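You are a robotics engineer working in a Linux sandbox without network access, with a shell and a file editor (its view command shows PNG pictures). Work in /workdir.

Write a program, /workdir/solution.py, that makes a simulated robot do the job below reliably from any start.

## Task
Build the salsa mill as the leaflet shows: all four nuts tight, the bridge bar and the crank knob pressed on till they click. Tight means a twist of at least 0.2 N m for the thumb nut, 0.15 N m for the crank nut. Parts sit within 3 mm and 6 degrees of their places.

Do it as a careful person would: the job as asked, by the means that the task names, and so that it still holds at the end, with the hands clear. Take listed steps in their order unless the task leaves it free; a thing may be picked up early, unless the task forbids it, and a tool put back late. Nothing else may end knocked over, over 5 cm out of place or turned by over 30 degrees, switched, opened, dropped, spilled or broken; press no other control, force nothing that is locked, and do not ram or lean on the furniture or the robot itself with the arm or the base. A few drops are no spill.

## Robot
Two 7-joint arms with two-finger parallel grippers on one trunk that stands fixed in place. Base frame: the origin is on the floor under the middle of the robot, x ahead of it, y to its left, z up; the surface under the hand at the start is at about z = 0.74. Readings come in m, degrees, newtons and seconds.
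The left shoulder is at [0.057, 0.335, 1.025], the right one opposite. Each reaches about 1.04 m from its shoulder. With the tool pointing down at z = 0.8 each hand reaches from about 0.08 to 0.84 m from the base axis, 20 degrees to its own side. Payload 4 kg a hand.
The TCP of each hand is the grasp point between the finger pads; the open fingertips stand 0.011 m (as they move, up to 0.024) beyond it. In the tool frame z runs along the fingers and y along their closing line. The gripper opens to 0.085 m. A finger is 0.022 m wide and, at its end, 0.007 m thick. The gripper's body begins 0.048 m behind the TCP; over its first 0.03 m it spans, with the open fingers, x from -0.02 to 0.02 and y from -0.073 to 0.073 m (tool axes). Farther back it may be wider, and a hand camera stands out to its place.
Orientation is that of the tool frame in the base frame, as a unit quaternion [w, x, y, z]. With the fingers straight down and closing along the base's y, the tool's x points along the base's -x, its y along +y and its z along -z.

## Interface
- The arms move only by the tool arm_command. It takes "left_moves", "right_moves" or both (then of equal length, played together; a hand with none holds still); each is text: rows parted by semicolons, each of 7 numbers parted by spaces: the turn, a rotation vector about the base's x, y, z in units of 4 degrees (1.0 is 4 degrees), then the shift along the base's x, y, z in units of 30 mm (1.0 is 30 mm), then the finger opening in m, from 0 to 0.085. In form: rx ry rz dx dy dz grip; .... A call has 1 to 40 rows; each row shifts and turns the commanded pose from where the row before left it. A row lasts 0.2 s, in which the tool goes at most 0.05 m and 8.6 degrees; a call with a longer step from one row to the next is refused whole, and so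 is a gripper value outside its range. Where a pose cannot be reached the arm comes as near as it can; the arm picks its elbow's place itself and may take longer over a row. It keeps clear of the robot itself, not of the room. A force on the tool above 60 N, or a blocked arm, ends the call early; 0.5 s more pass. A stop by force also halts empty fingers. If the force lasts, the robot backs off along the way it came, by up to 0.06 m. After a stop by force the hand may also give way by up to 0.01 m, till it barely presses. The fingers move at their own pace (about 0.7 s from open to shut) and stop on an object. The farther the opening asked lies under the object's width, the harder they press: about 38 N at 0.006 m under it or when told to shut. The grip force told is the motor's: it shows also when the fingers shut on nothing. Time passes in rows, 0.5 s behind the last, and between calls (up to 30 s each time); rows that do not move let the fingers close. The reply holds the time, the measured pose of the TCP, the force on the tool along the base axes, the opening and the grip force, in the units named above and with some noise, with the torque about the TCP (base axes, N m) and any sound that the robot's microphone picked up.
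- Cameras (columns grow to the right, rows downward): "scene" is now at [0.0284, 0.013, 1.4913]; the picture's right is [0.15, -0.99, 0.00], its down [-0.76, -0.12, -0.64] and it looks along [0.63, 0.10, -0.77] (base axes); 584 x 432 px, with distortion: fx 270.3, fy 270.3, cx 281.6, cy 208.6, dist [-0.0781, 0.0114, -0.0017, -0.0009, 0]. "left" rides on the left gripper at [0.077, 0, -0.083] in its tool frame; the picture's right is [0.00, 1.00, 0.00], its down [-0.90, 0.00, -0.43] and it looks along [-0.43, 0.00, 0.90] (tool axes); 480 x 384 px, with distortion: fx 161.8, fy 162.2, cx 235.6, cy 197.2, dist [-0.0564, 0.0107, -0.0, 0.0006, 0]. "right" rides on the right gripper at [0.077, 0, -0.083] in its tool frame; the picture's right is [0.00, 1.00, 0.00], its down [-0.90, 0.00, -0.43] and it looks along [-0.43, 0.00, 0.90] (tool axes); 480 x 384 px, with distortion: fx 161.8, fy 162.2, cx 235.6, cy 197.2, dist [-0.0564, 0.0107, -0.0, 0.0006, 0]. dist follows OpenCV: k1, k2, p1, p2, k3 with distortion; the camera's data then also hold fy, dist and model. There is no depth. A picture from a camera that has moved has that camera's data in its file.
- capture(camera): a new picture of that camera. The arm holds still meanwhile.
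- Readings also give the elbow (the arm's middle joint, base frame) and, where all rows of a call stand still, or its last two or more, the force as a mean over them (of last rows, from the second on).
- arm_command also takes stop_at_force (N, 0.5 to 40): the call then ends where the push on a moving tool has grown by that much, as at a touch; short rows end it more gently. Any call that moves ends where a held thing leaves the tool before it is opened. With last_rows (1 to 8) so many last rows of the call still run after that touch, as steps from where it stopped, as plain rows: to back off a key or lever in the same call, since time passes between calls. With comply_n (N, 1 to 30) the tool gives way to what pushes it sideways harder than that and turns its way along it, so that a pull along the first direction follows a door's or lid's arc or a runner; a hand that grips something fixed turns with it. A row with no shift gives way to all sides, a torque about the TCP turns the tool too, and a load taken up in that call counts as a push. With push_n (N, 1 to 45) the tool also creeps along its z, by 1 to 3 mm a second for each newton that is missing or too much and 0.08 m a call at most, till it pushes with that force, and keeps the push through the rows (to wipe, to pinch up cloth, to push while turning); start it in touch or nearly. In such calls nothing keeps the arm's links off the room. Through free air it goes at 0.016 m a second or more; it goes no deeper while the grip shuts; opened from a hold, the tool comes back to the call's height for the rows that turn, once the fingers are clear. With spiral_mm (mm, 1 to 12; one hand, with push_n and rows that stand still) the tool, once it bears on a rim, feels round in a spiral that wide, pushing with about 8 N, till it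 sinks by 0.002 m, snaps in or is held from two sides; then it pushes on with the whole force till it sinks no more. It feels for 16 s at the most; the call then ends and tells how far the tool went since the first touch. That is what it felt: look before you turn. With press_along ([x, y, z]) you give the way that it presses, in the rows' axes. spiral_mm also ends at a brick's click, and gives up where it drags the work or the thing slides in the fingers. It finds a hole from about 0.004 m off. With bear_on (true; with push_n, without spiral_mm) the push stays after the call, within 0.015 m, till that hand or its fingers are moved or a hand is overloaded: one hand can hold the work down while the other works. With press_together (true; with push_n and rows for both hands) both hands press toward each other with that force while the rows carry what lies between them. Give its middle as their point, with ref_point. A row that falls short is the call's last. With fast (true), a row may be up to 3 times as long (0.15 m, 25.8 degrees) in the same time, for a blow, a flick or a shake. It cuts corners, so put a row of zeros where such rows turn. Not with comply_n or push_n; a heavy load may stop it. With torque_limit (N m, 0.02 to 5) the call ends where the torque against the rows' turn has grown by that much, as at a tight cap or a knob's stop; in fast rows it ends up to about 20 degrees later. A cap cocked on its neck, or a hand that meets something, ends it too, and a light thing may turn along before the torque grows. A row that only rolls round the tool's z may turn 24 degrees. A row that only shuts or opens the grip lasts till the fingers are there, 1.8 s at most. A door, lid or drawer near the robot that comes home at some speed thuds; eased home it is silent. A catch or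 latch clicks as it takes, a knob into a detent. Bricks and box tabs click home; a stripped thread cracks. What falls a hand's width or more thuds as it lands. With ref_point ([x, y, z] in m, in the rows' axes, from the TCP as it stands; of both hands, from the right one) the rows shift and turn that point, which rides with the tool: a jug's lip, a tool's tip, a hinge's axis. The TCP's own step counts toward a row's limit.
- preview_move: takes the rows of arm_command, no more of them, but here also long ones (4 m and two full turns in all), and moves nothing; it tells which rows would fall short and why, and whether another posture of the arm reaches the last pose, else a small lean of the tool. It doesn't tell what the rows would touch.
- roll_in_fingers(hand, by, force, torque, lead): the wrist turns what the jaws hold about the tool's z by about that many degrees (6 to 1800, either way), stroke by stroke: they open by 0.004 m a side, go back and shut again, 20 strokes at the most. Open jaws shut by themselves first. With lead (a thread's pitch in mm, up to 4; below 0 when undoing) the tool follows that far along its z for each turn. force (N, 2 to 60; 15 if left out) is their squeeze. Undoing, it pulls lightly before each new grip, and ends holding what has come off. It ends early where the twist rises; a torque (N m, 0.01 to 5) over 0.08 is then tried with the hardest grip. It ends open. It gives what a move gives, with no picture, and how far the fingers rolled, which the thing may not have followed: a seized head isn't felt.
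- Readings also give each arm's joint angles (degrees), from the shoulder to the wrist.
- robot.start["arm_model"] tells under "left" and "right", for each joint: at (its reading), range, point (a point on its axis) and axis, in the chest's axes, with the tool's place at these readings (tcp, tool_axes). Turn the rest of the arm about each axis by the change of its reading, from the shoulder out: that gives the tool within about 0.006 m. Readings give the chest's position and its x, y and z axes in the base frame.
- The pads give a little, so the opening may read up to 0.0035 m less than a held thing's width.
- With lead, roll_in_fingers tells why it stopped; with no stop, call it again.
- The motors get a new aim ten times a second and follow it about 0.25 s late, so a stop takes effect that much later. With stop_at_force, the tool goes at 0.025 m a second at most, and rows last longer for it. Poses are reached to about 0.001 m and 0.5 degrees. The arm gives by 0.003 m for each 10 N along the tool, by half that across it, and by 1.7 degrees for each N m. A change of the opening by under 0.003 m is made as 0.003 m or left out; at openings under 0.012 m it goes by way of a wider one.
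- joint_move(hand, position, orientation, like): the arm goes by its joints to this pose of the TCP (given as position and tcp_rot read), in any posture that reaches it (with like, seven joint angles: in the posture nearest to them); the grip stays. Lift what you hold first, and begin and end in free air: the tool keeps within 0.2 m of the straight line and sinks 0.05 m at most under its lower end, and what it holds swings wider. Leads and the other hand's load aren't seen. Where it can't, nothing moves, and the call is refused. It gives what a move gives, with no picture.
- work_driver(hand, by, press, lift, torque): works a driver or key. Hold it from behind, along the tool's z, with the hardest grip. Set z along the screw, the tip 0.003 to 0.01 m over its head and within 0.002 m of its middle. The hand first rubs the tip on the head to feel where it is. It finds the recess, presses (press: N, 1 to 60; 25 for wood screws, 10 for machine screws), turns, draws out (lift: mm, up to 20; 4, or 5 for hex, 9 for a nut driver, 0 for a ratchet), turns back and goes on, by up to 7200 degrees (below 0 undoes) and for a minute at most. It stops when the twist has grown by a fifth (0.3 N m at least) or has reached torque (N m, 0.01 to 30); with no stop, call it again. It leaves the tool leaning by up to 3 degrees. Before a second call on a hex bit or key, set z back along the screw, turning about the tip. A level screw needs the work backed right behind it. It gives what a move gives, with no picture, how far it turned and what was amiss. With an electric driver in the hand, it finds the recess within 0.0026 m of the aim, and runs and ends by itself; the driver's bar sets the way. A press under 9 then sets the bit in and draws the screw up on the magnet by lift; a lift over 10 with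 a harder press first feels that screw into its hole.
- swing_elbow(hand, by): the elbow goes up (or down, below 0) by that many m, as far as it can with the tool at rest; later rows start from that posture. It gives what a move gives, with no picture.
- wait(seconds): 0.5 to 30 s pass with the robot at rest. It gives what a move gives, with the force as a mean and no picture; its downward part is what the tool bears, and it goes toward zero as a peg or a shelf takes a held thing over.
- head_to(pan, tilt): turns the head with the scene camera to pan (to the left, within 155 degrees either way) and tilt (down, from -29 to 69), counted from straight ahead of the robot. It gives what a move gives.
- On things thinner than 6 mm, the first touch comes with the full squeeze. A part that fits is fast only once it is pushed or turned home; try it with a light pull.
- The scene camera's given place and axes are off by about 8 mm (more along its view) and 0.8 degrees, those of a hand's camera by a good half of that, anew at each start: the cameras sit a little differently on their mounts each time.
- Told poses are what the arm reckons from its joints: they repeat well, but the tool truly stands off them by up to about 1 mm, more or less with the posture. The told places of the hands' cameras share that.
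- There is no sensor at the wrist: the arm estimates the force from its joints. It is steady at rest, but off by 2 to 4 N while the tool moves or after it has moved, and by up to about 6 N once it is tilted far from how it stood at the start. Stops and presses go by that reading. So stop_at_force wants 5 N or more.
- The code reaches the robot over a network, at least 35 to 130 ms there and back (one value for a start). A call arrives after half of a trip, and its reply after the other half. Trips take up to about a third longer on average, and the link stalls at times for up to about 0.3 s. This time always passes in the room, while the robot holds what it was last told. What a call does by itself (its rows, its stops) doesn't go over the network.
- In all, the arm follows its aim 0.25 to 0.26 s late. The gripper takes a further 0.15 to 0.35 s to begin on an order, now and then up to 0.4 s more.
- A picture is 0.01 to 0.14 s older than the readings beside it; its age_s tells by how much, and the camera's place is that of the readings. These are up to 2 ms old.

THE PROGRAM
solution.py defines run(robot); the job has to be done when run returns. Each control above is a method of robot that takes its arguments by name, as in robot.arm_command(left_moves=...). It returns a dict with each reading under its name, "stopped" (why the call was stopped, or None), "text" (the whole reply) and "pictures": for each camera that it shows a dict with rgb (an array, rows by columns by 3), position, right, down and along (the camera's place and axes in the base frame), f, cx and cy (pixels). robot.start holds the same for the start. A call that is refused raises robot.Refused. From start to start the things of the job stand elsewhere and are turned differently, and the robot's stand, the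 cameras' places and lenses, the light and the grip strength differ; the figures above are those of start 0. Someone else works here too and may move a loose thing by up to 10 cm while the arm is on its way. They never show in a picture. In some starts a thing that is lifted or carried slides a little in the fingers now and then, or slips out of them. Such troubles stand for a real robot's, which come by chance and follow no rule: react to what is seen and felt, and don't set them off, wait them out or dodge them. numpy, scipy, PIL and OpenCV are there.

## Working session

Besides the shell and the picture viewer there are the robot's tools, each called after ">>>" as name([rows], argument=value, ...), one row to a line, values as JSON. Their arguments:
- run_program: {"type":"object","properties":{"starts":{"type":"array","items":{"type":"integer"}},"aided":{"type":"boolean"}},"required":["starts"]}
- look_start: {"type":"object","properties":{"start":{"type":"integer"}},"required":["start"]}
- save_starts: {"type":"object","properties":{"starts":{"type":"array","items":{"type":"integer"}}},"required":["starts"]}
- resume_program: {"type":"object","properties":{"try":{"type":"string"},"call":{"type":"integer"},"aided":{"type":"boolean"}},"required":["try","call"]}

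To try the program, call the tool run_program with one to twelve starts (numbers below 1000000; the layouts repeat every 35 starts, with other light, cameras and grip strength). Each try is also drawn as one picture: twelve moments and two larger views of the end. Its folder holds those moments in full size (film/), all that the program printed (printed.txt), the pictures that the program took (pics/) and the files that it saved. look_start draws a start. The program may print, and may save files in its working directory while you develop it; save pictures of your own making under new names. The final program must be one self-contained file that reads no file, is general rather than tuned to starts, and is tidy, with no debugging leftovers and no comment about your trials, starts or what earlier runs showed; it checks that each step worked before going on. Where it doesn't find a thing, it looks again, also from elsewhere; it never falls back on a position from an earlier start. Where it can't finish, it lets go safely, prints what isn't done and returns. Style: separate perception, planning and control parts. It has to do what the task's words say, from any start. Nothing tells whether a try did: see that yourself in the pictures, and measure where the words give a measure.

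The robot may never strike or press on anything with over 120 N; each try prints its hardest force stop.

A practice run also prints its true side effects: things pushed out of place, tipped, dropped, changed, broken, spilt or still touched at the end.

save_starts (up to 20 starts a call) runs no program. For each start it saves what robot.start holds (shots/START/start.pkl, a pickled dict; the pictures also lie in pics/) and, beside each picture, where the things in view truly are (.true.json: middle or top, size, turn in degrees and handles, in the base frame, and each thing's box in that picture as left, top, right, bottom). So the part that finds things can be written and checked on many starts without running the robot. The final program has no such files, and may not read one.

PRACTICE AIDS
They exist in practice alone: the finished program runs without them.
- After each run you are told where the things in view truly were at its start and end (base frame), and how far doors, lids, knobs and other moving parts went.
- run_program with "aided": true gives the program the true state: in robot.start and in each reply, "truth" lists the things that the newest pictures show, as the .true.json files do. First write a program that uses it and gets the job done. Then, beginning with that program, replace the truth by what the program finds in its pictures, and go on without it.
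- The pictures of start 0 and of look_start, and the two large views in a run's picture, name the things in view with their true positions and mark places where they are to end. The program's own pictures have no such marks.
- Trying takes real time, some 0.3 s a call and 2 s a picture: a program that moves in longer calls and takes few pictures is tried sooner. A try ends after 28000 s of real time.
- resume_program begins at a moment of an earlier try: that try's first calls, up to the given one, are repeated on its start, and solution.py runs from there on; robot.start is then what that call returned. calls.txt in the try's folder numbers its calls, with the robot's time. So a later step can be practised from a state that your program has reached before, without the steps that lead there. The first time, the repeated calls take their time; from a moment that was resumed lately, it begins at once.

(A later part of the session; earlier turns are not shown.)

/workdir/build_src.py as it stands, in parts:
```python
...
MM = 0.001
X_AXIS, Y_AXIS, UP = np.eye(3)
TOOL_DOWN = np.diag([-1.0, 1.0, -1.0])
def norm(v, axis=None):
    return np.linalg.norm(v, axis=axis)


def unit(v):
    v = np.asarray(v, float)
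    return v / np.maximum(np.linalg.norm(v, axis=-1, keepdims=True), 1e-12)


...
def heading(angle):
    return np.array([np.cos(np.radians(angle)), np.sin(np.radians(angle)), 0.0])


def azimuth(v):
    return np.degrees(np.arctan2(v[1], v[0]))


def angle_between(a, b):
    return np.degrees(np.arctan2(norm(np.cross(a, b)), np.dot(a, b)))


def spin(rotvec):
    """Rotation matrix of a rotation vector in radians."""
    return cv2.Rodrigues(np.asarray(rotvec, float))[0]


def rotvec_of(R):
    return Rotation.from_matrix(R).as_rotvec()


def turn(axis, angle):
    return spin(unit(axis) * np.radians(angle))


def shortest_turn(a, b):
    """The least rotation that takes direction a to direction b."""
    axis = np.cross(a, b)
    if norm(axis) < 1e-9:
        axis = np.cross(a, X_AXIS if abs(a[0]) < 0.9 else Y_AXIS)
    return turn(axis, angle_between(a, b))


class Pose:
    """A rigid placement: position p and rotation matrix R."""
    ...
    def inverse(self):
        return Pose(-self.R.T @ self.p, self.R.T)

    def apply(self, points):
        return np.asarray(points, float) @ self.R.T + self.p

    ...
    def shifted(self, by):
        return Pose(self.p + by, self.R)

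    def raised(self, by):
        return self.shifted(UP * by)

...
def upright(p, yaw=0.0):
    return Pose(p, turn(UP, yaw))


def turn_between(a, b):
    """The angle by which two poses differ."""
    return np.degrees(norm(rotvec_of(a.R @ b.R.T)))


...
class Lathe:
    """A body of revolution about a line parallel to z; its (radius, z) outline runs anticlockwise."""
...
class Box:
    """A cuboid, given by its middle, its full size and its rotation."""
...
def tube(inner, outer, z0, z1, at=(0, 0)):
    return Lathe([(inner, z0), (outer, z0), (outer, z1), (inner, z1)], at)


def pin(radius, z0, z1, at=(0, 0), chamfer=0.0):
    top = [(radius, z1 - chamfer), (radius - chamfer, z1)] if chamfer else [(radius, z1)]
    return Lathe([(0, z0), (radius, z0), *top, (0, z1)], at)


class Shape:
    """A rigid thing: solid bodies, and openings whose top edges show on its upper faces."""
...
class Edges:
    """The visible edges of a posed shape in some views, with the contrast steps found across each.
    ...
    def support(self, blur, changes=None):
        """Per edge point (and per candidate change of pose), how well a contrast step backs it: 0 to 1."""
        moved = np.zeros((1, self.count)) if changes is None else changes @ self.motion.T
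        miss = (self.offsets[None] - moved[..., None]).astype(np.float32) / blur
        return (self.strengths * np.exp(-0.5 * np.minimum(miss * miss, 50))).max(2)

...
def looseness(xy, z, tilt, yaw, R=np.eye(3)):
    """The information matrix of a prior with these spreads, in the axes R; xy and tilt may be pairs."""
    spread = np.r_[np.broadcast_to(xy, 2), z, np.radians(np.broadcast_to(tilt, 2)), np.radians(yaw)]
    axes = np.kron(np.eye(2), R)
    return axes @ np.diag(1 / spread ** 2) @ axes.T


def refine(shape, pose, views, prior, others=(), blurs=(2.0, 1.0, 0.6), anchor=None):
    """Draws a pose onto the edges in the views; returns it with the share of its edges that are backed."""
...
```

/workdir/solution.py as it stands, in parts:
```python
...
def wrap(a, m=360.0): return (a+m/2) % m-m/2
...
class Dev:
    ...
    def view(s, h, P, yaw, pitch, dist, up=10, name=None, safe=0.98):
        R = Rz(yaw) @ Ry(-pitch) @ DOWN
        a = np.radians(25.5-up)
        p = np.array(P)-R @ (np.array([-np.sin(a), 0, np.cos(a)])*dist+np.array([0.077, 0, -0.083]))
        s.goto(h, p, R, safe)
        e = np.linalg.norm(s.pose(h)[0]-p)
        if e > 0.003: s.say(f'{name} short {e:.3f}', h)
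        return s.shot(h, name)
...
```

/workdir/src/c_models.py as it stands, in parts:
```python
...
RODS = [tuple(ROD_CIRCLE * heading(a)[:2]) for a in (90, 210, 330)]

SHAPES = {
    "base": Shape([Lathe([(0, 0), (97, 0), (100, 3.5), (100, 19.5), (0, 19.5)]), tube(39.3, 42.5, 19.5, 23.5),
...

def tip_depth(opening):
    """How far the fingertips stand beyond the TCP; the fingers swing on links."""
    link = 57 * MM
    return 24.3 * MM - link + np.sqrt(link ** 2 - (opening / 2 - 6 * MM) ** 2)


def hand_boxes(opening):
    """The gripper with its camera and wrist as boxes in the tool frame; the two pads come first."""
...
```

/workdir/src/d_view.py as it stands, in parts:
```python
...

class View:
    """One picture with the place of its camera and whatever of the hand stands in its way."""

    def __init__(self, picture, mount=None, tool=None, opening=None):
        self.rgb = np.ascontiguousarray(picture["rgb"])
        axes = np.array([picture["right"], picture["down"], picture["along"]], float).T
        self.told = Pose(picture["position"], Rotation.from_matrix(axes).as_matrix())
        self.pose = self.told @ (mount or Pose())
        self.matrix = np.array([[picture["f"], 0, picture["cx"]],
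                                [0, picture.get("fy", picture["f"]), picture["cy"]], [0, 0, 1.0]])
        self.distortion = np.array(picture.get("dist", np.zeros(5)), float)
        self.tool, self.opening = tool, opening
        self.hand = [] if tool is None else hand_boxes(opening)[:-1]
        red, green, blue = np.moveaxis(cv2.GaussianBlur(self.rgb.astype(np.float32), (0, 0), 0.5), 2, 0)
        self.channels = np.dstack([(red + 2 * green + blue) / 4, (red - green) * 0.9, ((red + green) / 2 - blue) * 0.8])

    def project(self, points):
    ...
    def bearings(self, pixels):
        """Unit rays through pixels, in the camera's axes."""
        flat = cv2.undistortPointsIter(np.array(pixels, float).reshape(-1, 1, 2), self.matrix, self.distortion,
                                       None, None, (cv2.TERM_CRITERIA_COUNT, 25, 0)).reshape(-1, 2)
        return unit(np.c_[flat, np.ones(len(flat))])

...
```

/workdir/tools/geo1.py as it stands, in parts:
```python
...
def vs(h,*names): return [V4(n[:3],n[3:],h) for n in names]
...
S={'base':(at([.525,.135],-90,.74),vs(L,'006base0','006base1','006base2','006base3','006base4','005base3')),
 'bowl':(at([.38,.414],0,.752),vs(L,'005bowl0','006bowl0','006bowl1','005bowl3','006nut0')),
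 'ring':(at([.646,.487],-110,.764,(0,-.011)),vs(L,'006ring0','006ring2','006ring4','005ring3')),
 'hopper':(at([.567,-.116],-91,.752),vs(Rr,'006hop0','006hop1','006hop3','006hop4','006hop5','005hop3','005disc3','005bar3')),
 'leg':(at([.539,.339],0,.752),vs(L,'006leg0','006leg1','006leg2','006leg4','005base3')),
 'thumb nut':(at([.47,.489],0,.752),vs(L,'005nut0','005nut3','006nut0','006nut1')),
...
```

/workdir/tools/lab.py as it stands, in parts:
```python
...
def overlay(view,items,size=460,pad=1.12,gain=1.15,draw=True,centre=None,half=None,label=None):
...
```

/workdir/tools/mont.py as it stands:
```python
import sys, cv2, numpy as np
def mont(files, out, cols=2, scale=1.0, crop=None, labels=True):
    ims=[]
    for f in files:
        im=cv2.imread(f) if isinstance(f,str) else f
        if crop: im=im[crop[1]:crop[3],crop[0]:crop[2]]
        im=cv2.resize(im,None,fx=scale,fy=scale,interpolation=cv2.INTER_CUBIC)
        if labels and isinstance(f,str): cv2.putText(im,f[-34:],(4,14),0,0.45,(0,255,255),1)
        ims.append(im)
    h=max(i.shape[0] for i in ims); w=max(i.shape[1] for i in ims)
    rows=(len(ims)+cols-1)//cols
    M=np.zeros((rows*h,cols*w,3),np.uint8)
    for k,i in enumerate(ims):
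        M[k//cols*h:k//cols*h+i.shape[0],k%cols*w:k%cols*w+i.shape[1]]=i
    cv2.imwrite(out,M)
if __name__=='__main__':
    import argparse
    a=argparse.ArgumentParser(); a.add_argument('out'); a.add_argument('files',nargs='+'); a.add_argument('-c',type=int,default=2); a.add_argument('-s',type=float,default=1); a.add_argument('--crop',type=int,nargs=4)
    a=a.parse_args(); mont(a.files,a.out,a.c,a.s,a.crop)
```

View /workdir/view/m.png

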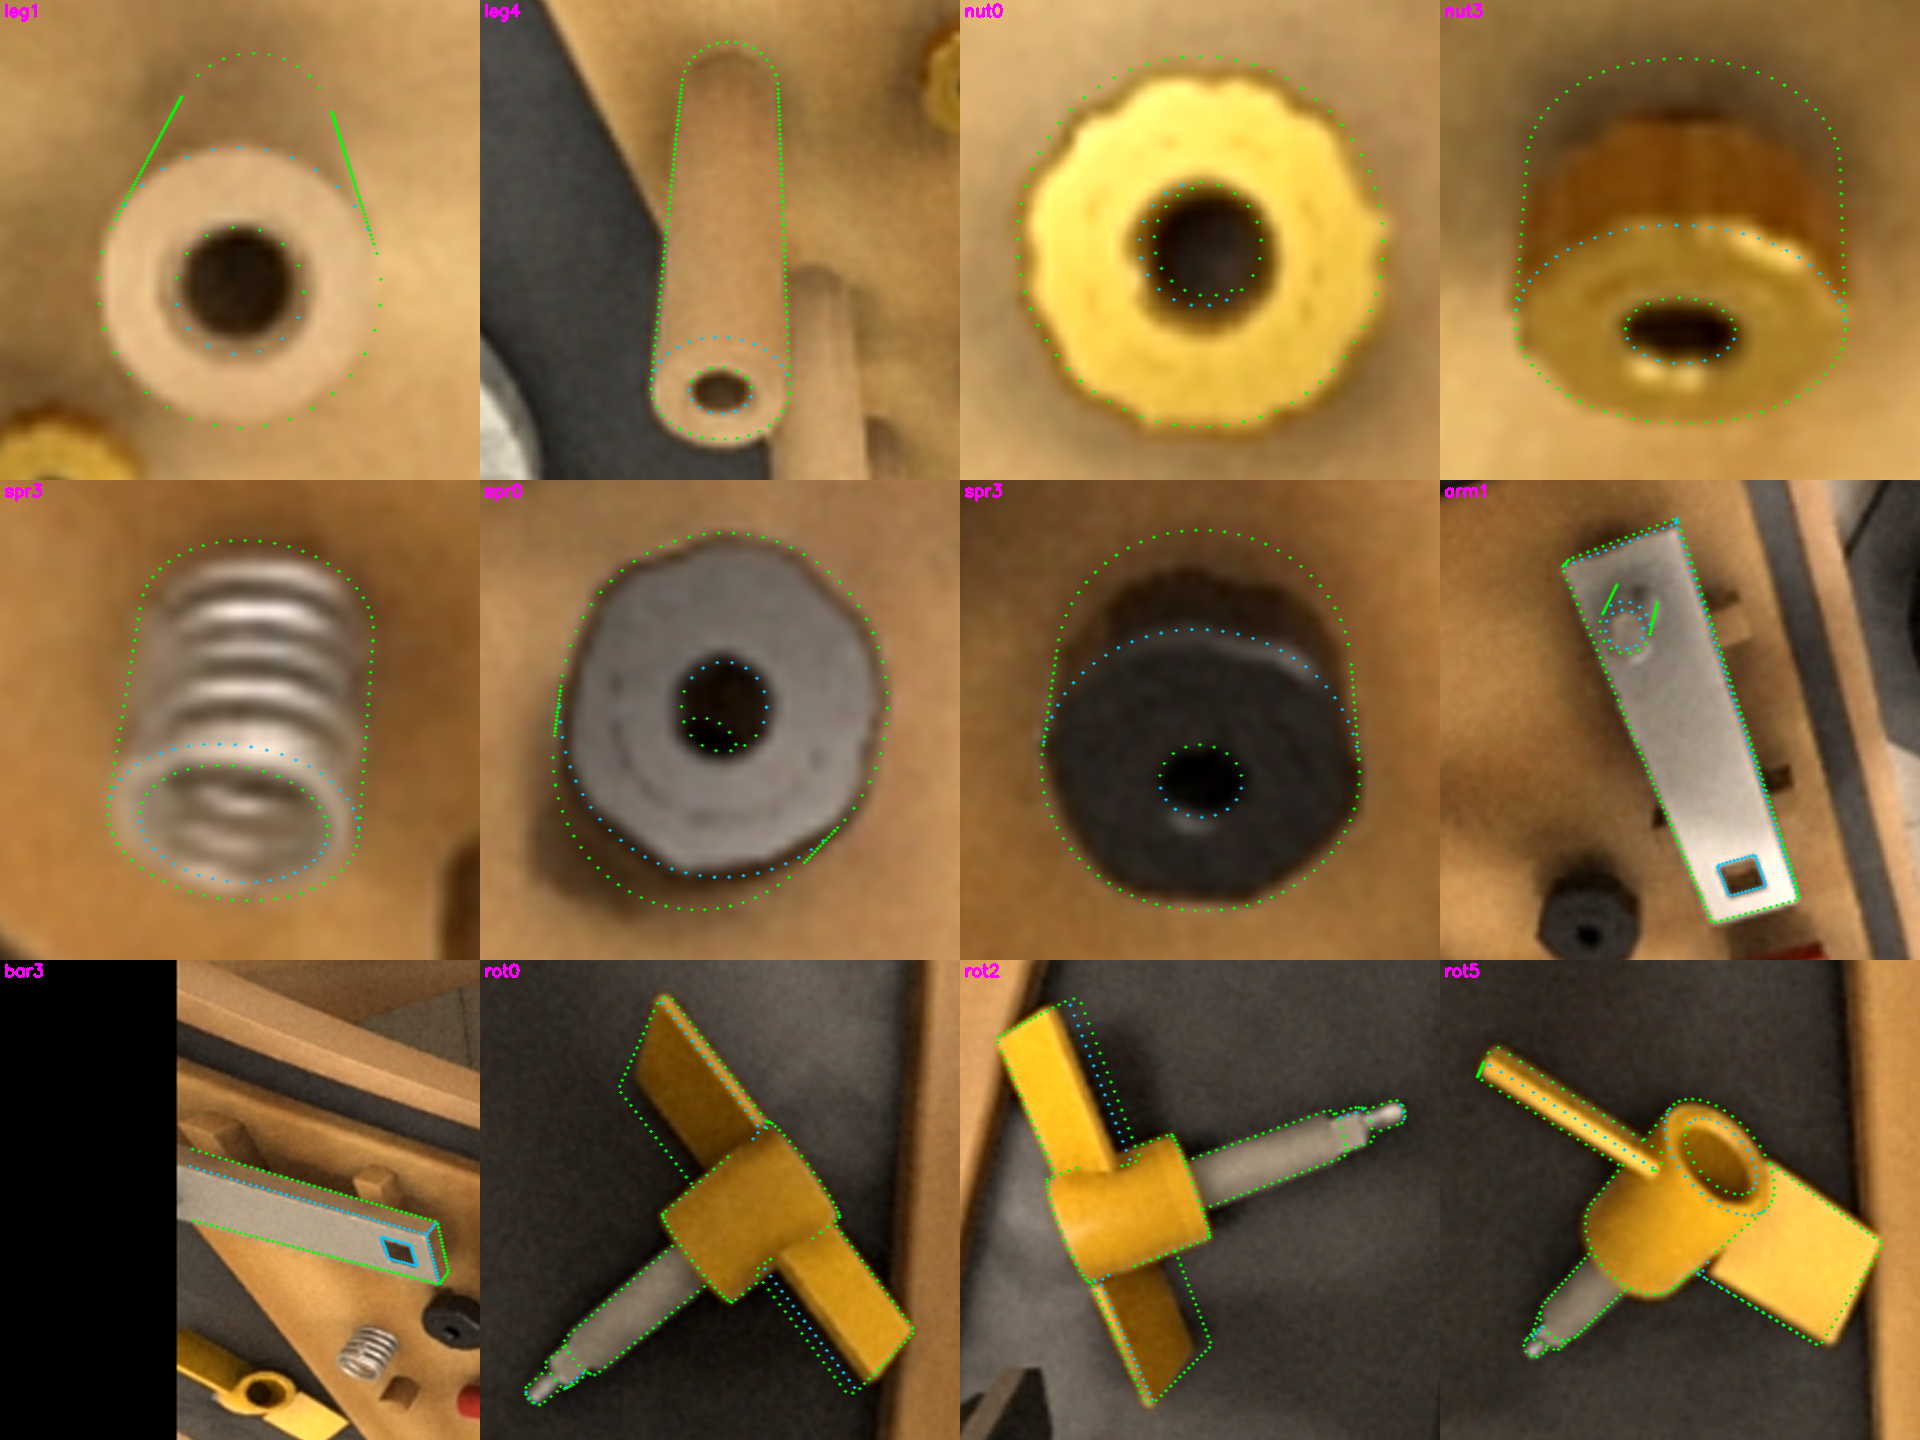

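```bash
cd /workdir/tools; rm -f ../view/m.png; cat > geo2.py <<'EOF'
from geo1 import *
def opt(n,build,x,steps,pose=None,v=None,free=False,rounds=3):
    p,vv=S[n]; v=v or vv; p=pose or p; x=np.array(x,float); steps=np.array(steps,float)
    pr=looseness(.01,.003,20,20) if free else looseness(.005,.0001,.05,3)
    def sc(x,b):
        e=Edges(build(*x),p,v,4); return np.average(e.support(b)[0],weights=1+e.outline)
    for r,b in zip(range(rounds+1),(1.5,1.0,0.7,0.6)):
        p,_=refine(build(*x),p,v,pr,blurs=(3,2,1,.6) if r==0 and free else (1,.6)); best=sc(x,b)
        for i in list(range(len(x)))*2:
            for d in (1,-1,.4,-.4):
                while True:
                    y=x.copy(); y[i]+=d*steps[i]; s=sc(y,b)
                    if s>best: best,x=s,y
                    else: break
        steps*=0.7
    print(n,x.round(1),round(best,3),p.p,p.tilt); return build(*x),p,v
ims=[]
s,p,v=opt('rotor',lambda a,zc,w,t,zs,rs,q,zq,rt,rb:Shape([Lathe([(rb,0),(12,0),(13,1),(13,30),(0,30),(0,26),(rb,26)]),pin(rs,30,zs),Box((0,0,(zs+zq)/2),(q,q,zq-zs)),pin(rt,zq,86,chamfer=.7),Box((28,0,zc),(34,w,t),turn(X_AXIS,a)),Box((-28,0,zc),(34,w,t),turn(X_AXIS,-a))]),[35,9,26,3,67,6,8,76,3,8.7],[2,.7,1,.5,1,.3,.4,1,.3,.4],free=True)
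ims+=[overlay(v[i],[(s,p)],size=380) for i in (0,4,5)]
kp=Pose([.4406,-.2236,.763],shortest_turn(UP,unit([-.013,.0468,0.003])))
s,p,v=opt('knob',lambda r0,r1,z1,z2,z3,r4:Shape([Lathe([(4.5,0),(r0,0),(r1,z1),(14,z2),(14,z3),(r4,44),(0,44),(0,26),(4.5,26)])],step=1.5),[10.5,11,24,32,38,9],[.5,.5,1,1,1,.7],pose=kp,free=True)
ims+=[overlay(v[i],[(s,p)],size=380) for i in (0,2,3)]
nut=lambda rb,rc,zc,r:Shape([Lathe([(rb,0),(rc,0),(rc,zc),(r,zc),(r,16),(rb,16)])],step=1.2)
s,p,v=opt('thumb nut',nut,[4.4,9,4,12.5],[.3,.6,.6,.3],v=S['thumb nut'][1]+vs(L,'006nut4'))
ims+=[overlay(v[i],[(s,p)],size=380) for i in (1,)]
s,p,v=opt('crank nut',nut,[3.6,9,4,13.3],[.3,.6,.6,.3],v=S['crank nut'][1]+vs(Rr,'005disc3','005bar3','006disc1'))
ims+=[overlay(v[i],[(s,p)],size=380) for i in (1,)]
s,p,v=opt('crank',lambda x,r,q,c:Shape([Box((c,0,4),(86,22,8)),pin(r,8,32,(x,0),1)],[Box((0,0,4),(q,q,8))],step=1.5),[64,4,9.2,32],[.6,.3,.3,.3])
ims+=[overlay(v[i],[(s,p)],size=380) for i in (2,)]
s,p,v=opt('hopper',lambda w,t,r,zk,wk,hk,xk,rf,zf:Shape([Lathe([(43.6,0),(52,0),(54,3),(54,zf),(rf,zf),(rf,zf+3),(57,zf+5),(67.6,60),(64.5,60),(51.2,20),(51.2,4),(43.6,4)]),*[Box((x,0,60-t/2),(25,w,t)) for x in (-77.5,77.5)],*[pin(r,60,74,(x,0),1) for x in (-80,80)],*[Box((g*(xk-7),0,zk),(14,wk,hk)) for g in (-1,1)]],step=2),[24,4,3.2,21,11,6,70,60,18],[.5,.5,.3,1,1,1,1,1,1],v=S['hopper'][1]+vs(L,'005base3','006g0'),rounds=2)
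ims+=[overlay(v[i],[(s,p)],size=380) for i in (6,)]
mont(ims,'/workdir/view/m.png',5)
EOF
time python3 geo2.py
```

```text
rotor [32.   8.6 25.7  2.4 66.   6.3  8.  74.   1.9  9.6] 0.739 [ 0.4827 -0.3469  0.7593] 101.42808397571949
knob [10.2 10.8 22.8 33.  37.8  8.5] 0.709 [ 0.4404 -0.2217  0.7623] 84.04282331469307
thumb nut [ 4.4  6.3  6.3 12.5] 0.52 [0.4699 0.4884 0.7521] 0.028625104355454938
crank nut [ 3.6  8.1  5.4 13.1] 0.631 [ 0.3723 -0.2159  0.7514] 0.016861369896646956
crank [64.1  2.6  9.3 32. ] 0.739 [ 0.3283 -0.223   0.7651] 0.07574351406819511
hopper [23.3  1.5  2.6 23.7  9.3  3.  71.  61.1 19.9] 0.647 [ 0.5675 -0.1158  0.7519] 0.23218427396196445
real	0m39.017s
user	0m39.143s
sys	0m0.080s
```

View /workdir/view/m.png

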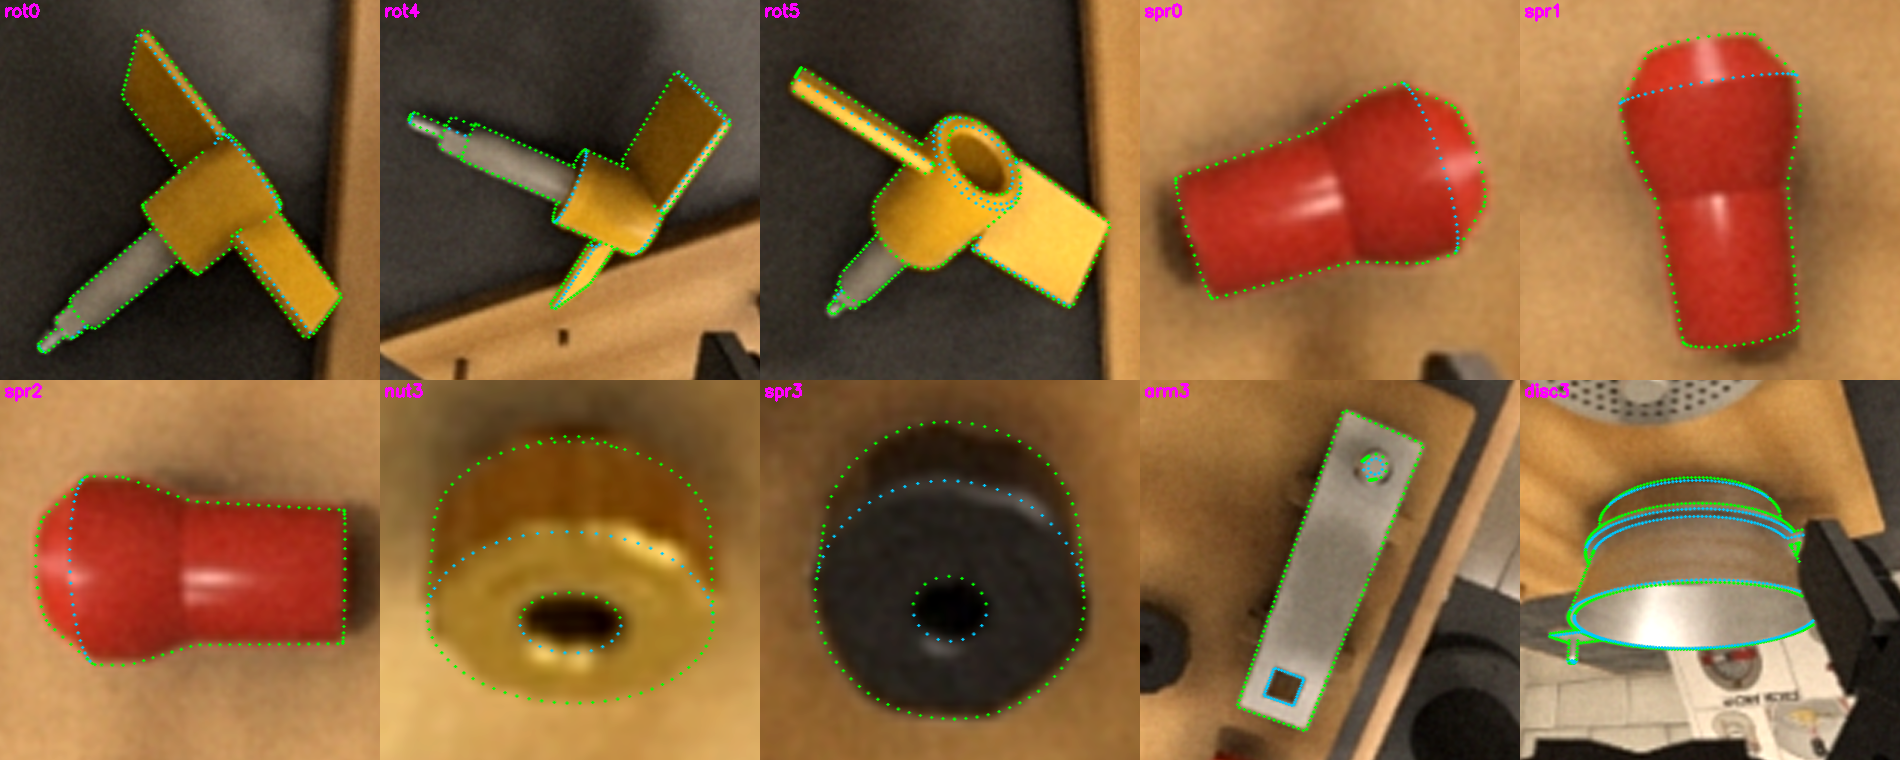

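```bash
cd /workdir
python3 - <<'EOF'
s=open('/workdir/src/c_models.py').read()
a=s.index('SHAPES = {'); b=s.index('def tip_depth')
s=s[:a]+'''

def nut_shape(bore, collar, head):
    return Shape([Lathe([(bore, 0), (collar, 0), (collar, 6), (head, 6), (head, 16), (bore, 16)])], step=1.2)


SHAPES = {
    "base": Shape([Lathe([(0, 0), (97, 0), (100, 3.5), (100, 19.5), (0, 19.5)]), tube(39.3, 42.5, 19.5, 23.5),
                   *[pin(4, 19.5, 148, at, 1.2) for at in RODS]], step=3),
    "bowl": Shape([Lathe([(0, 0), (36, 0), (50, 30), (50, 58), (46.4, 58), (46.4, 30), (31, 6), (0, 6)])], step=3),
    "leg": Shape([tube(4.7, 10.8, 0, 100)]),
    "ring": Shape([Lathe([(55, 0), (71, 0), (71, 8), (57, 8), (55, 6)]), *[tube(5, 12.6, 0, 8, at) for at in RODS],
                   *[Box((x, y, 12), (6, 5, 8)) for x in (-67, 67) for y in (-10, 10)]], step=2.5),
    "thumb nut": nut_shape(4.4, 8, 12.5),
    "hopper": Shape([Lathe([(43.6, 0), (52, 0), (54, 3), (54, 20), (61, 20), (61, 23), (57, 24), (67.6, 60),
                            (64.5, 60), (51.2, 20), (51.2, 4), (43.6, 4)]),
                     *[Box((x, 0, 58.5), (25, 23.6, 3)) for x in (-77.5, 77.5)],
                     *[pin(3, 60, 74, (x, 0), 1) for x in (-80, 80)],
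                     *[Box((x, 0, 23), (14, 10, 5)) for x in (-64, 64)]], step=3),
    "sieve": Shape([pin(49.3, 0, 3), pin(7.7, 3, 26, chamfer=1.5)], step=2.5),
    "rotor": Shape([Lathe([(9.3, 0), (13, 0), (13, 30), (0, 30), (0, 26), (9.3, 26)]), pin(6.2, 30, 66),
                    Box((0, 0, 70), (8, 8, 8)), pin(2.4, 74, 86, chamfer=0.7),
                    *[Box((28 * side, 0, 8.6), (34, 25.8, 2.6), turn(X_AXIS, 32 * side)) for side in (-1, 1)]]),
    "spring": Shape([tube(7.4, 9.8, 0, 22)], step=1.2),
    "bar": Shape([Box((0, 0, 4), (180, 26, 8))], [pin(7.5, 0, 8), *[pin(3.7, 0, 8, (x, 0)) for x in (-80, 80)]]),
    "crank": Shape([Box((32, 0, 4), (86, 22, 8)), pin(3.7, 8, 32, (64, 0), 1)], [Box((0, 0, 4), (9.3, 9.3, 8))],
                   step=1.5),
    "knob": Shape([Lathe([(4.5, 0), (10.3, 0), (10.8, 23), (14, 33), (14, 38), (8.5, 44), (0, 44), (0, 26),
                          (4.5, 26)])], step=1.5),
    "crank nut": nut_shape(3.6, 8, 13.2),
}


'''+s[b:]
open('/workdir/src/c_models.py','w').write(s)
s=open('/workdir/src/d_view.py').read()
s=s.replace('''class View:
    """One picture with the place of its camera and whatever of the hand stands in its way."""

    def __init__(self, picture, mount=None, tool=None, opening=None):
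        self.rgb = np.ascontiguousarray(picture["rgb"])
        axes = np.array([picture["right"], picture["down"], picture["along"]], float).T
        self.told = Pose(picture["position"], Rotation.from_matrix(axes).as_matrix())
        self.pose = self.told @ (mount or Pose())
''','''NOMINAL_MOUNT = Pose([0.077, 0, -0.083], turn(Y_AXIS, -25.5) @ turn(UP, 90))


class View:
    """One picture with the place of its camera and whatever of the hand stands in its way.

    A hand camera is placed from the TCP reading, so that what it sees is in the frame the arm moves in.
    """

    def __init__(self, picture, tcp=None, opening=None, mount=NOMINAL_MOUNT):
        self.rgb = np.ascontiguousarray(picture["rgb"])
        axes = Rotation.from_matrix(np.array([picture["right"], picture["down"], picture["along"]]).T).as_matrix()
        self.tool = None if tcp is None else Pose(tcp, axes @ NOMINAL_MOUNT.R.T)
        self.pose = Pose(picture["position"], axes) if tcp is None else self.tool @ mount
''').replace('''        self.tool, self.opening = tool, opening
        self.hand = [] if tool is None else hand_boxes(opening)[:-1]
''','''        self.hand = [] if tcp is None else hand_boxes(opening)[:-1]
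''')
open('/workdir/src/d_view.py','w').write(s)
EOF
cat > src/e_calibrate.py <<'EOF'


def texture_features(view):
    """Bearings and descriptors of the textured spots in the part of a picture that the fingers leave free."""
    grey = cv2.resize(cv2.cvtColor(view.rgb, cv2.COLOR_RGB2GRAY), None, fx=2, fy=2, interpolation=cv2.INTER_CUBIC)
    free = np.zeros(grey.shape, np.uint8)
    free[:int(len(grey) * 0.6)] = 255
    finder = cv2.SIFT_create(1200, contrastThreshold=0.02, enable_precise_upscale=True)
    spots, descriptors = finder.detectAndCompute(grey, free)
    if len(spots) < 2:
        return np.zeros((0, 3)), np.zeros((0, 128), np.float32)
    pixels = (np.array([spot.pt for spot in spots]) + 0.5) / 2 - 0.5
    return view.bearings(pixels), np.sqrt(descriptors / descriptors.sum(1, keepdims=True)).astype(np.float32)


def calibrate_mount(views):
    """Where a hand camera truly sits on its tool, from spots matched between views.

    Returns the mount and the spread of its position.
    """
    features = [texture_features(view) for view in views]
    matches = [(i, j, *features[i][0][best.queryIdx], *features[j][0][best.trainIdx])
               for i, j in itertools.combinations(range(len(views)), 2)
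               if len(features[i][0]) and len(features[j][0]) and norm(views[i].pose.p - views[j].pose.p) > 0.03
               for best, second in cv2.BFMatcher().knnMatch(features[i][1], features[j][1], k=2)
               if best.distance < 0.75 * second.distance]
    if len(matches) < 30:
        return NOMINAL_MOUNT, np.inf
    matches = np.array(matches)
    first, second = matches[:, :2].astype(int).T
    nominal = [view.tool @ NOMINAL_MOUNT for view in views]
    places, axes = np.array([pose.p for pose in nominal]), np.array([pose.R for pose in nominal])
    spread = np.array([4 * MM, 4 * MM, 7 * MM, 0.01, 0.01, 0.01])

    def crossing(error):
        """Per match: by how many pixels its two rays miss each other, their range, and where they meet."""
        eyes, turns = places + axes @ (error * spread)[:3], axes @ spin((error * spread)[3:])
        a = np.einsum("nij,nj->ni", turns[first], matches[:, 2:5])
        b = np.einsum("nij,nj->ni", turns[second], matches[:, 5:8])
        baseline = eyes[second] - eyes[first]
        plane_a, plane_b, both = np.cross(baseline, b), np.cross(a, baseline), np.cross(a, b)
        miss = (a * plane_a).sum(1) / np.sqrt((plane_a ** 2 + plane_b ** 2).sum(1)) * views[0].matrix[0, 0]
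        reach = (plane_a * both).sum(1) / np.maximum((both ** 2).sum(1), 1e-12)
        return miss, reach, eyes[first] + a * reach[:, None]

    error = np.zeros(6)
    miss, reach, _ = crossing(error)
    usable = (np.abs(miss) < 12) & (reach > 0.05) & (reach < 0.6)
    for scale in (3, 1, 0.4, 0.25):
        fit = least_squares(lambda e: np.r_[crossing(e)[0][usable], 0.1 * e], error, loss="cauchy", f_scale=scale)
        error = fit.x
    doubt = 0.3 * np.sqrt(np.diag(np.linalg.pinv(fit.jac.T @ fit.jac))) * spread
    return NOMINAL_MOUNT @ Pose((error * spread)[:3], spin((error * spread)[3:])), norm(doubt[:3])
EOF
cat > src/k_reach.py <<'EOF'


# ======================================================================================
# Planning: reach and paths
# ======================================================================================

def lean_and_yaw(R):
    """Splits a tool rotation into a lean from straight down (a rotation vector) and a yaw."""
    lean = shortest_turn(-UP, R[:, 2])
    return rotvec_of(lean), azimuth((lean.T @ R @ TOOL_DOWN)[:, 0])


def tool_rotation(yaw, lean=(0, 0, 0)):
    return spin(lean) @ turn(UP, yaw) @ TOOL_DOWN


def lean_toward(direction, angle):
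    """The lean that swings the fingers from straight down toward a level direction."""
    return unit(np.cross(-UP, direction)) * np.radians(angle)


def interpolate(start, end, count, extra_turns=0):
    """Poses from start (left out) to end, with lean and yaw changing evenly."""
    (lean_0, yaw_0), (lean_1, yaw_1) = lean_and_yaw(start.R), lean_and_yaw(end.R)
    yaw_change = wrap(yaw_1 - yaw_0) + 360 * extra_turns
    return [Pose(start.p + (end.p - start.p) * share,
                 tool_rotation(yaw_0 + yaw_change * share, lean_0 + (lean_1 - lean_0) * share))
            for share in np.arange(1, count + 1) / count]


class Reach:
    """A shoulder-elbow-wrist model of one arm with its elbow up, to judge poses before asking the robot."""

    def __init__(self, model, chest):
        points = chest.apply(model["point"])
        self.shoulder = points[1]
        self.upper, self.fore = norm(points[3] - points[1]), norm(points[5] - points[3])
        self.hand = norm(chest.apply(model["tcp"]) - points[5])
        self.roll_sense = np.sign(np.dot(model["axis"][6], model["tool_axes"][2]))
        self.longest = self.upper + self.fore - 6 * MM
        self.shortest = np.sqrt(self.upper ** 2 + self.fore ** 2
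                                + 2 * self.upper * self.fore * np.cos(np.radians(model["range"][3][1] - 4)))

    def posture(self, tool):
        """Span from shoulder to wrist, the elbow's place, and the wrist's twist, bend and roll."""
        wrist = tool.p - self.hand * tool.axis
        span = norm(wrist - self.shoulder)
        outward = (wrist - self.shoulder) / span
        along = min((self.upper ** 2 - self.fore ** 2 + span ** 2) / (2 * span), self.upper)
        elbow = (self.shoulder + outward * along
                 + unit(UP - outward * outward[2]) * np.sqrt(max(self.upper ** 2 - along ** 2, 0)))
        forearm, hinge = unit(wrist - elbow), unit(np.cross(UP, outward))
        wrist_hinge = unit(np.cross(forearm, tool.axis))
        twist = np.degrees(np.arctan2(np.cross(hinge, wrist_hinge) @ forearm, hinge @ wrist_hinge))
        roll = np.degrees(np.arctan2(np.cross(-wrist_hinge, tool.R[:, 1]) @ tool.axis, -wrist_hinge @ tool.R[:, 1]))
        return span, elbow, twist, angle_between(forearm, tool.axis), roll

    def strain(self, tool):
        """0 for an easy pose, more near the arm's limits, inf beyond them."""
        span, _, twist, bend, roll = self.posture(tool)
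        if not (self.shortest < span < self.longest and 10 < bend < 110 and abs(twist) < 125 and abs(roll) < 160):
            return np.inf
        excess = np.array([(span - self.longest + 0.035) / 0.025, (self.shortest + 0.04 - span) / 0.03,
                           (30 - bend) / 15, (bend - 95) / 15, (abs(twist) - 70) / 40, (abs(roll) - 125) / 25])
        return float((np.maximum(excess, 0) ** 2).sum())

    def route(self, start, roll, waypoints, step, turn_step):
        """Dense poses through the waypoints, turning the way round that keeps the last joint in its range."""
        poses = []
        for end in waypoints:
            options = []
            for extra in (0, -1, 1) if turn_between(start, end) > 20 or norm(end.p - start.p) > 0.15 else (0,):
                samples = [start] + interpolate(start, end, 12, extra)
                rolls = roll + np.cumsum(wrap(np.diff([self.posture(pose)[4] for pose in samples])))
                swept = sum(turn_between(a, b) for a, b in zip(samples, samples[1:]))
                options.append((20 * max(abs(rolls[-1]) - 170, 0) + swept, swept, extra, rolls[-1]))
            _, swept, extra, roll = min(options)
            count = max(1, int(np.ceil(max(norm(end.p - start.p) / step, swept / turn_step))))
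            poses += interpolate(start, end, count, extra)
            start = end
        return poses
EOF
cat > src/p_arm.py <<'EOF'


# ======================================================================================
# Control
# ======================================================================================

FULL_OPENING = 0.085


class Setback(Exception):
    """A step did not go as planned; the job may look again and retry."""


class Link:
    """The connection to the robot; keeps its latest readings and what it has heard."""

    def __init__(self, robot):
        self.robot, self.readings, self.heard = robot, robot.start, []

    def call(self, name, **arguments):
        try:
            reply = getattr(self.robot, name)(**arguments)
        except self.robot.Refused as refusal:
            raise Setback(f"{name} was refused: {refusal}") from refusal
        if "left_position" in reply:
            self.readings = reply
        return reply


class Arm:
    """One arm with its gripper and camera."""

    def __init__(self, link, name):
        self.link, self.name = link, name
        start = link.robot.start
        self.reach = Reach(start["arm_model"][name], Pose(start["chest position"], np.array(start["chest axes"]).T))
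        self.mount = NOMINAL_MOUNT
        self.asked = min(self.opening, FULL_OPENING)
        self.aim = self.pose

    def reading(self, key):
        return self.link.readings[f"{self.name}_{key}"]

    @property
    def pose(self):
        w, x, y, z = self.reading("tcp_rot")
        return Pose(self.reading("position"), Rotation.from_quat([x, y, z, w]).as_matrix())

    @property
    def opening(self):
        return self.reading("gripper_width")

    @property
    def force(self):
        return np.array(self.reading("wrist_force"))

    @property
    def roll(self):
        return self.reading("joint angles")[6] * self.reach.roll_sense

    def rows(self, start, poses):
        rows = []
        for before, after in zip([start] + poses, poses):
            numbers = [*np.degrees(rotvec_of(after.R @ before.R.T)) / 4, *(after.p - before.p) / 0.03, self.asked]
            rows.append(" ".join(f"{number:.5f}" for number in numbers))
        return "; ".join(rows)

    def play(self, poses, **options):
        """Runs through dense poses; tells whether they ran to their end."""
        for first in range(0, len(poses), 40):
            chunk = poses[first:first + 40]
            reply = self.link.call("arm_command", **{f"{self.name}_moves": self.rows(self.aim, chunk)}, **options)
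            self.aim = chunk[-1]
            ended_early = bool(reply["stopped"]) or "out of reach" in reply["text"]
            if ended_early or "push_n" in options or "comply_n" in options:
                self.aim = self.pose
            if ended_early:
                return False
        return True

    def move(self, *waypoints, step=0.04, turn_step=7.5, **options):
        return self.play(self.reach.route(self.aim, self.roll, waypoints, step, turn_step), **options)

    def grip(self, opening):
        self.asked = float(np.clip(opening, 0, FULL_OPENING))
        self.play([self.aim])

    def rest(self, seconds=0.5):
        self.link.call("wait", seconds=seconds)

    def look(self):
        self.rest()
        picture = self.link.call("capture", camera=self.name)["pictures"][self.name]
        return View(picture, self.reading("position"), self.opening, self.mount)
EOF
cat > tools/devx.py <<'EOF'


# ---- development only ----
import pickle, os, time
np.set_printoptions(precision=4, suppress=True, linewidth=170)
_call = Link.call
def _logged(self, name, **kw):
    r = _call(self, name, **kw)
    self.n = getattr(self, 'n', 0) + 1
    if r.get('truth'): self.truth = r['truth']
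    if name != 'preview_move' and name != 'capture':
        h = 'left' if 'left_moves' in kw or kw.get('hand') == 'left' else 'right' if 'right_moves' in kw or 'hand' in kw else getattr(self, 'h', 'left')
        self.h = h
        extra = [l for l in r['text'].split('\n') if not l.startswith(('left_', 'right_', 't:', 'chest', 'head', 'left joints allow', 'right joints allow'))]
        opts = {k: v for k, v in kw.items() if not k.endswith('_moves')}
        with open('trace.txt', 'a') as f:
            print(f"#{self.n} t={r['t']:.0f} {h[0]} {name[:4]} {opts or ''} p={np.array(r[h+'_position'])} F={r[h+'_wrist_force']} T={r[h+'_torque']} w={r[h+'_gripper_width']} gf={r[h+'_gripper_force']} q={[round(x) for x in r[h+'_joint angles']]}", extra or '', file=f)
    if name == 'capture':
        h = kw['camera']; os.makedirs('v', exist_ok=True); a = getattr(self, 'arms', {}).get(h)
        pickle.dump({'pic': r['pictures'][h], 'tcp': self.readings.get(h+'_position'), 'w': self.readings.get(h+'_gripper_width'), 'hand': h,
                     'mount': a and (a.mount.p, a.mount.R), 'truth': r.get('truth')}, open(f'v/{self.n:04d}.pkl', 'wb'))
    return r
Link.call = _logged
_init = Arm.__init__
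def _init2(self, link, name, *a):
    _init(self, link, name, *a); link.arms = {**getattr(link, 'arms', {}), name: self}
Arm.__init__ = _init2
def note(link, *a):
    with open('trace.txt', 'a') as f: print(f'== #{getattr(link, "n", 0)}', *a, file=f)
EOF
cat > tools/x1.py <<'EOF'
def travel(a, target, z=0.99):
    p = a.aim
    way = [Pose([*p.p[:2], z], p.R)] if p.p[2] < z-0.002 else []
    way += [Pose([*target.p[:2], max(z, target.p[2])], target.R), target]
    if not a.move(*way): note(a.link, 'SHORT')
def things(link, name): return [t for t in link.truth if t['name'] == name]
def calib(a, c):
    out = unit(np.r_[(c-a.reach.shoulder)[:2], 0]); az = azimuth(out); side = np.cross(UP, out); views = []
    sg = 1 if a.name == 'left' else -1
    for yaw, lean, off, z in ((45, (0, 0), (0.0, 0), .93), (110, (0, 0), (-0.0, 0.03), .93), (150, (25, 0), (0.0, 0), .93), (180, (0, 0), (-0.06, 0), .99), (200, (0, 25), (-0.03, 0.0), .94), (250, (0, 0), (0, -0.03), .93), (310, (10, -15), (0.0, 0), .93)):
        l = lean_toward(out, lean[0])+lean_toward(side, lean[1])
        t = Pose([*(c+out*off[0]+side*off[1])[:2], z], tool_rotation(az+sg*yaw, l))
        while not np.isfinite(a.reach.strain(t)) and a.reach.posture(t)[0] > 0.7: t = t.shifted(-out*0.01)
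        a.move(t); note(a.link, 'roll pred', a.reach.posture(t)[2:], a.roll); views.append(a.look())
    a.mount, sd = calibrate_mount(views); note(a.link, 'mount', (a.mount.p*1e3).round(2), np.degrees(rotvec_of(NOMINAL_MOUNT.R.T@a.mount.R)), sd*1e3)
    for v in views: v.pose = v.tool@a.mount
    return views
def park(a):
    s = 1 if a.name == 'left' else -1
    travel(a, Pose([0.36, s*0.42, 1.05], tool_rotation(180+s*15)), 1.03)
def settle(a, t, tol=0.4*MM):
    for k in range(4):
        e = t.p-a.pose.p; note(a.link, 'settle', (e*1e3).round(1))
        if norm(e[:2]) < tol: break
        a.play([a.aim.shifted(e*[1, 1, 0])]*2)
FLAT = looseness(.004, .0003, .2, 3)
def pick(a, name, P, G, w_open, w_close, z=0.99):
    a.asked = w_open
    travel(a, (P@G).raised(0.04), z); v = a.look()
    Q, sc = refine(SHAPES[name], P, [v], FLAT); note(a.link, name, 'seen', sc, ((Q.p-P.p)*1e3).round(1), Q.yaw-P.yaw)
    a.move(Q@G, step=0.015); settle(a, Q@G); a.grip(w_close); a.rest(); hold = a.pose.inverse()@Q
    a.move(a.aim.raised(0.045), step=0.015)
    return inhand(a, name, hold)
def inhand(a, name, hold):
    v = a.look()
    Q, sc = refine(SHAPES[name], v.tool@hold, [v], looseness((.002, .001), .0004, 2, 3, v.tool.R)); h = v.tool.inverse()@Q
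    note(a.link, name, 'inhand', sc, (hold.p*1e3).round(1), (h.p*1e3).round(1), np.degrees(rotvec_of(h.R@hold.R.T)))
    return h
def put(a, name, hold, goal, above, w_open, force=10, hover=0.015, over=0.003):
    t = goal@hold.inverse()
    travel(a, t.raised(above+hover), max(0.99, t.p[2]+above+hover)); hold = inhand(a, name, hold); t = goal@hold.inverse()
    a.move(t.raised(above+0.003), step=0.01); settle(a, t.raised(above+0.003))
    a.move(a.aim.raised(-above-0.003-over), step=0.005, stop_at_force=force)
    note(a.link, name, 'seated?', ((a.pose.p-t.p)*1e3).round(1))
    if w_open is not None:
        a.grip(w_open); a.move(a.aim.raised(0.05), step=0.015)
    return t
def top(x, y, z, yaw, width, lean=(0, 0, 0)):
    """grasp with the fingertips at height z (mm) of the part"""
    R = tool_rotation(yaw, lean); return Pose(np.array([x, y, z])*MM-R[:, 2]*tip_depth(width), R)
def tpose(t, off=(0, 0)): return upright([*t['centre'][:2], t['foot_top_z'][0]], t['yaw'])@Pose([off[0], off[1], 0])
EOF
cat > exp.py <<'EOF'
def run(robot):
    link = Link(robot); link.truth = robot.start['truth']; L, R = Arm(link, 'left'), Arm(link, 'right')
    B = tpose(things(link, 'mill base')[0]); T0 = list(link.truth)
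    get = lambda n: [t for t in T0 if t['name'] == n]
    if B.p[0] > 0.7:
        park(R)
        rod = B.apply(np.r_[RODS[1], 0]*MM); L.asked = 0.03
        t = Pose([*rod[:2], 0.875], tool_rotation(160, lean_toward(heading(-20), 20)))
        travel(L, t); L.grip(0.0); L.move(L.aim.shifted(np.array([-0.02, 0, 0])), step=0.005); L.move(L.aim.shifted(np.array([-0.06, 0, 0])), step=0.005); L.grip(0.03); L.move(L.aim.raised(0.08)); L.look()
        return
    travel(L, Pose([0.36, 0.42, 1.05], tool_rotation(30)), 1.03)
    vr = calib(R, B.p); park(R); vl = calib(L, B.p)
    for vs in (vr, vl):
        B1, sc = refine(SHAPES['base'], B, vs, looseness(.005, .003, .05, 3)); note(link, 'base', sc, B1.p, B1.yaw, B.p, B.yaw)
    pickle.dump({h: (a.mount.p, a.mount.R) for h, a in link.arms.items()}|{'B': (B1.p, B1.R)}, open('/workdir/tools/state9.pkl', 'wb'))
    B = B1
    P = upright(tpose(get('catch bowl')[0]).p, B.yaw)
    hold = pick(L, 'bowl', P, top(*(48.2*heading(120+90+60)[:2]), 40, 180+0, 0.004), 0.025, 0.0)
    put(L, 'bowl', hold, B@Pose([0, 0, .0195]), 0.01, 0.025)
    legs = sorted(get('mill leg'), key=lambda t: t['centre'][0])
    for t, k in zip(legs, (0, 1, 2)):
        P = upright(tpose(t).p, 0)
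        hold = pick(L, 'leg', P, top(0, 0, 72, 100, 0.022), 0.045, 0.012)
        put(L, 'leg', hold, upright(B.apply(np.r_[RODS[k], 19.5]*MM)), 0.1285, 0.04)
    P = tpose(get('carrier ring')[0], (0, -0.011))
    hold = pick(L, 'ring', P, top(0, -63, -4, 180, 0.016), 0.04, 0.0)
    put(L, 'ring', hold, B@Pose([0, 0, .1195]), 0.0285, 0.035)
    L.look()
    P = upright(tpose(get('thumb nut')[2]).p, 0)
    hold = pick(L, 'thumb nut', P, top(0, 0, 5, 100, 0.025), 0.045, 0.012)
    note(link, 'NUT', hold.p, hold.R.tolist())
    put(L, 'thumb nut', hold, upright(B.apply(np.r_[RODS[1], 127.5]*MM)), 0.0205, None, force=6)
    for k in range(2):
        link.call('roll_in_fingers', hand='left', by=1800, lead=1.25, torque=0.3); L.aim = L.pose
    L.move(L.aim.raised(0.05)); L.look()
EOF
cat > tools/mk.sh <<'EOF'
#!/bin/bash
cd /workdir; cat src/*.py "$@" > solution.py; python3 -m py_compile solution.py && echo built
EOF
chmod +x tools/mk.sh; tools/mk.sh tools/devx.py tools/x1.py exp.py
```

```text
built
```

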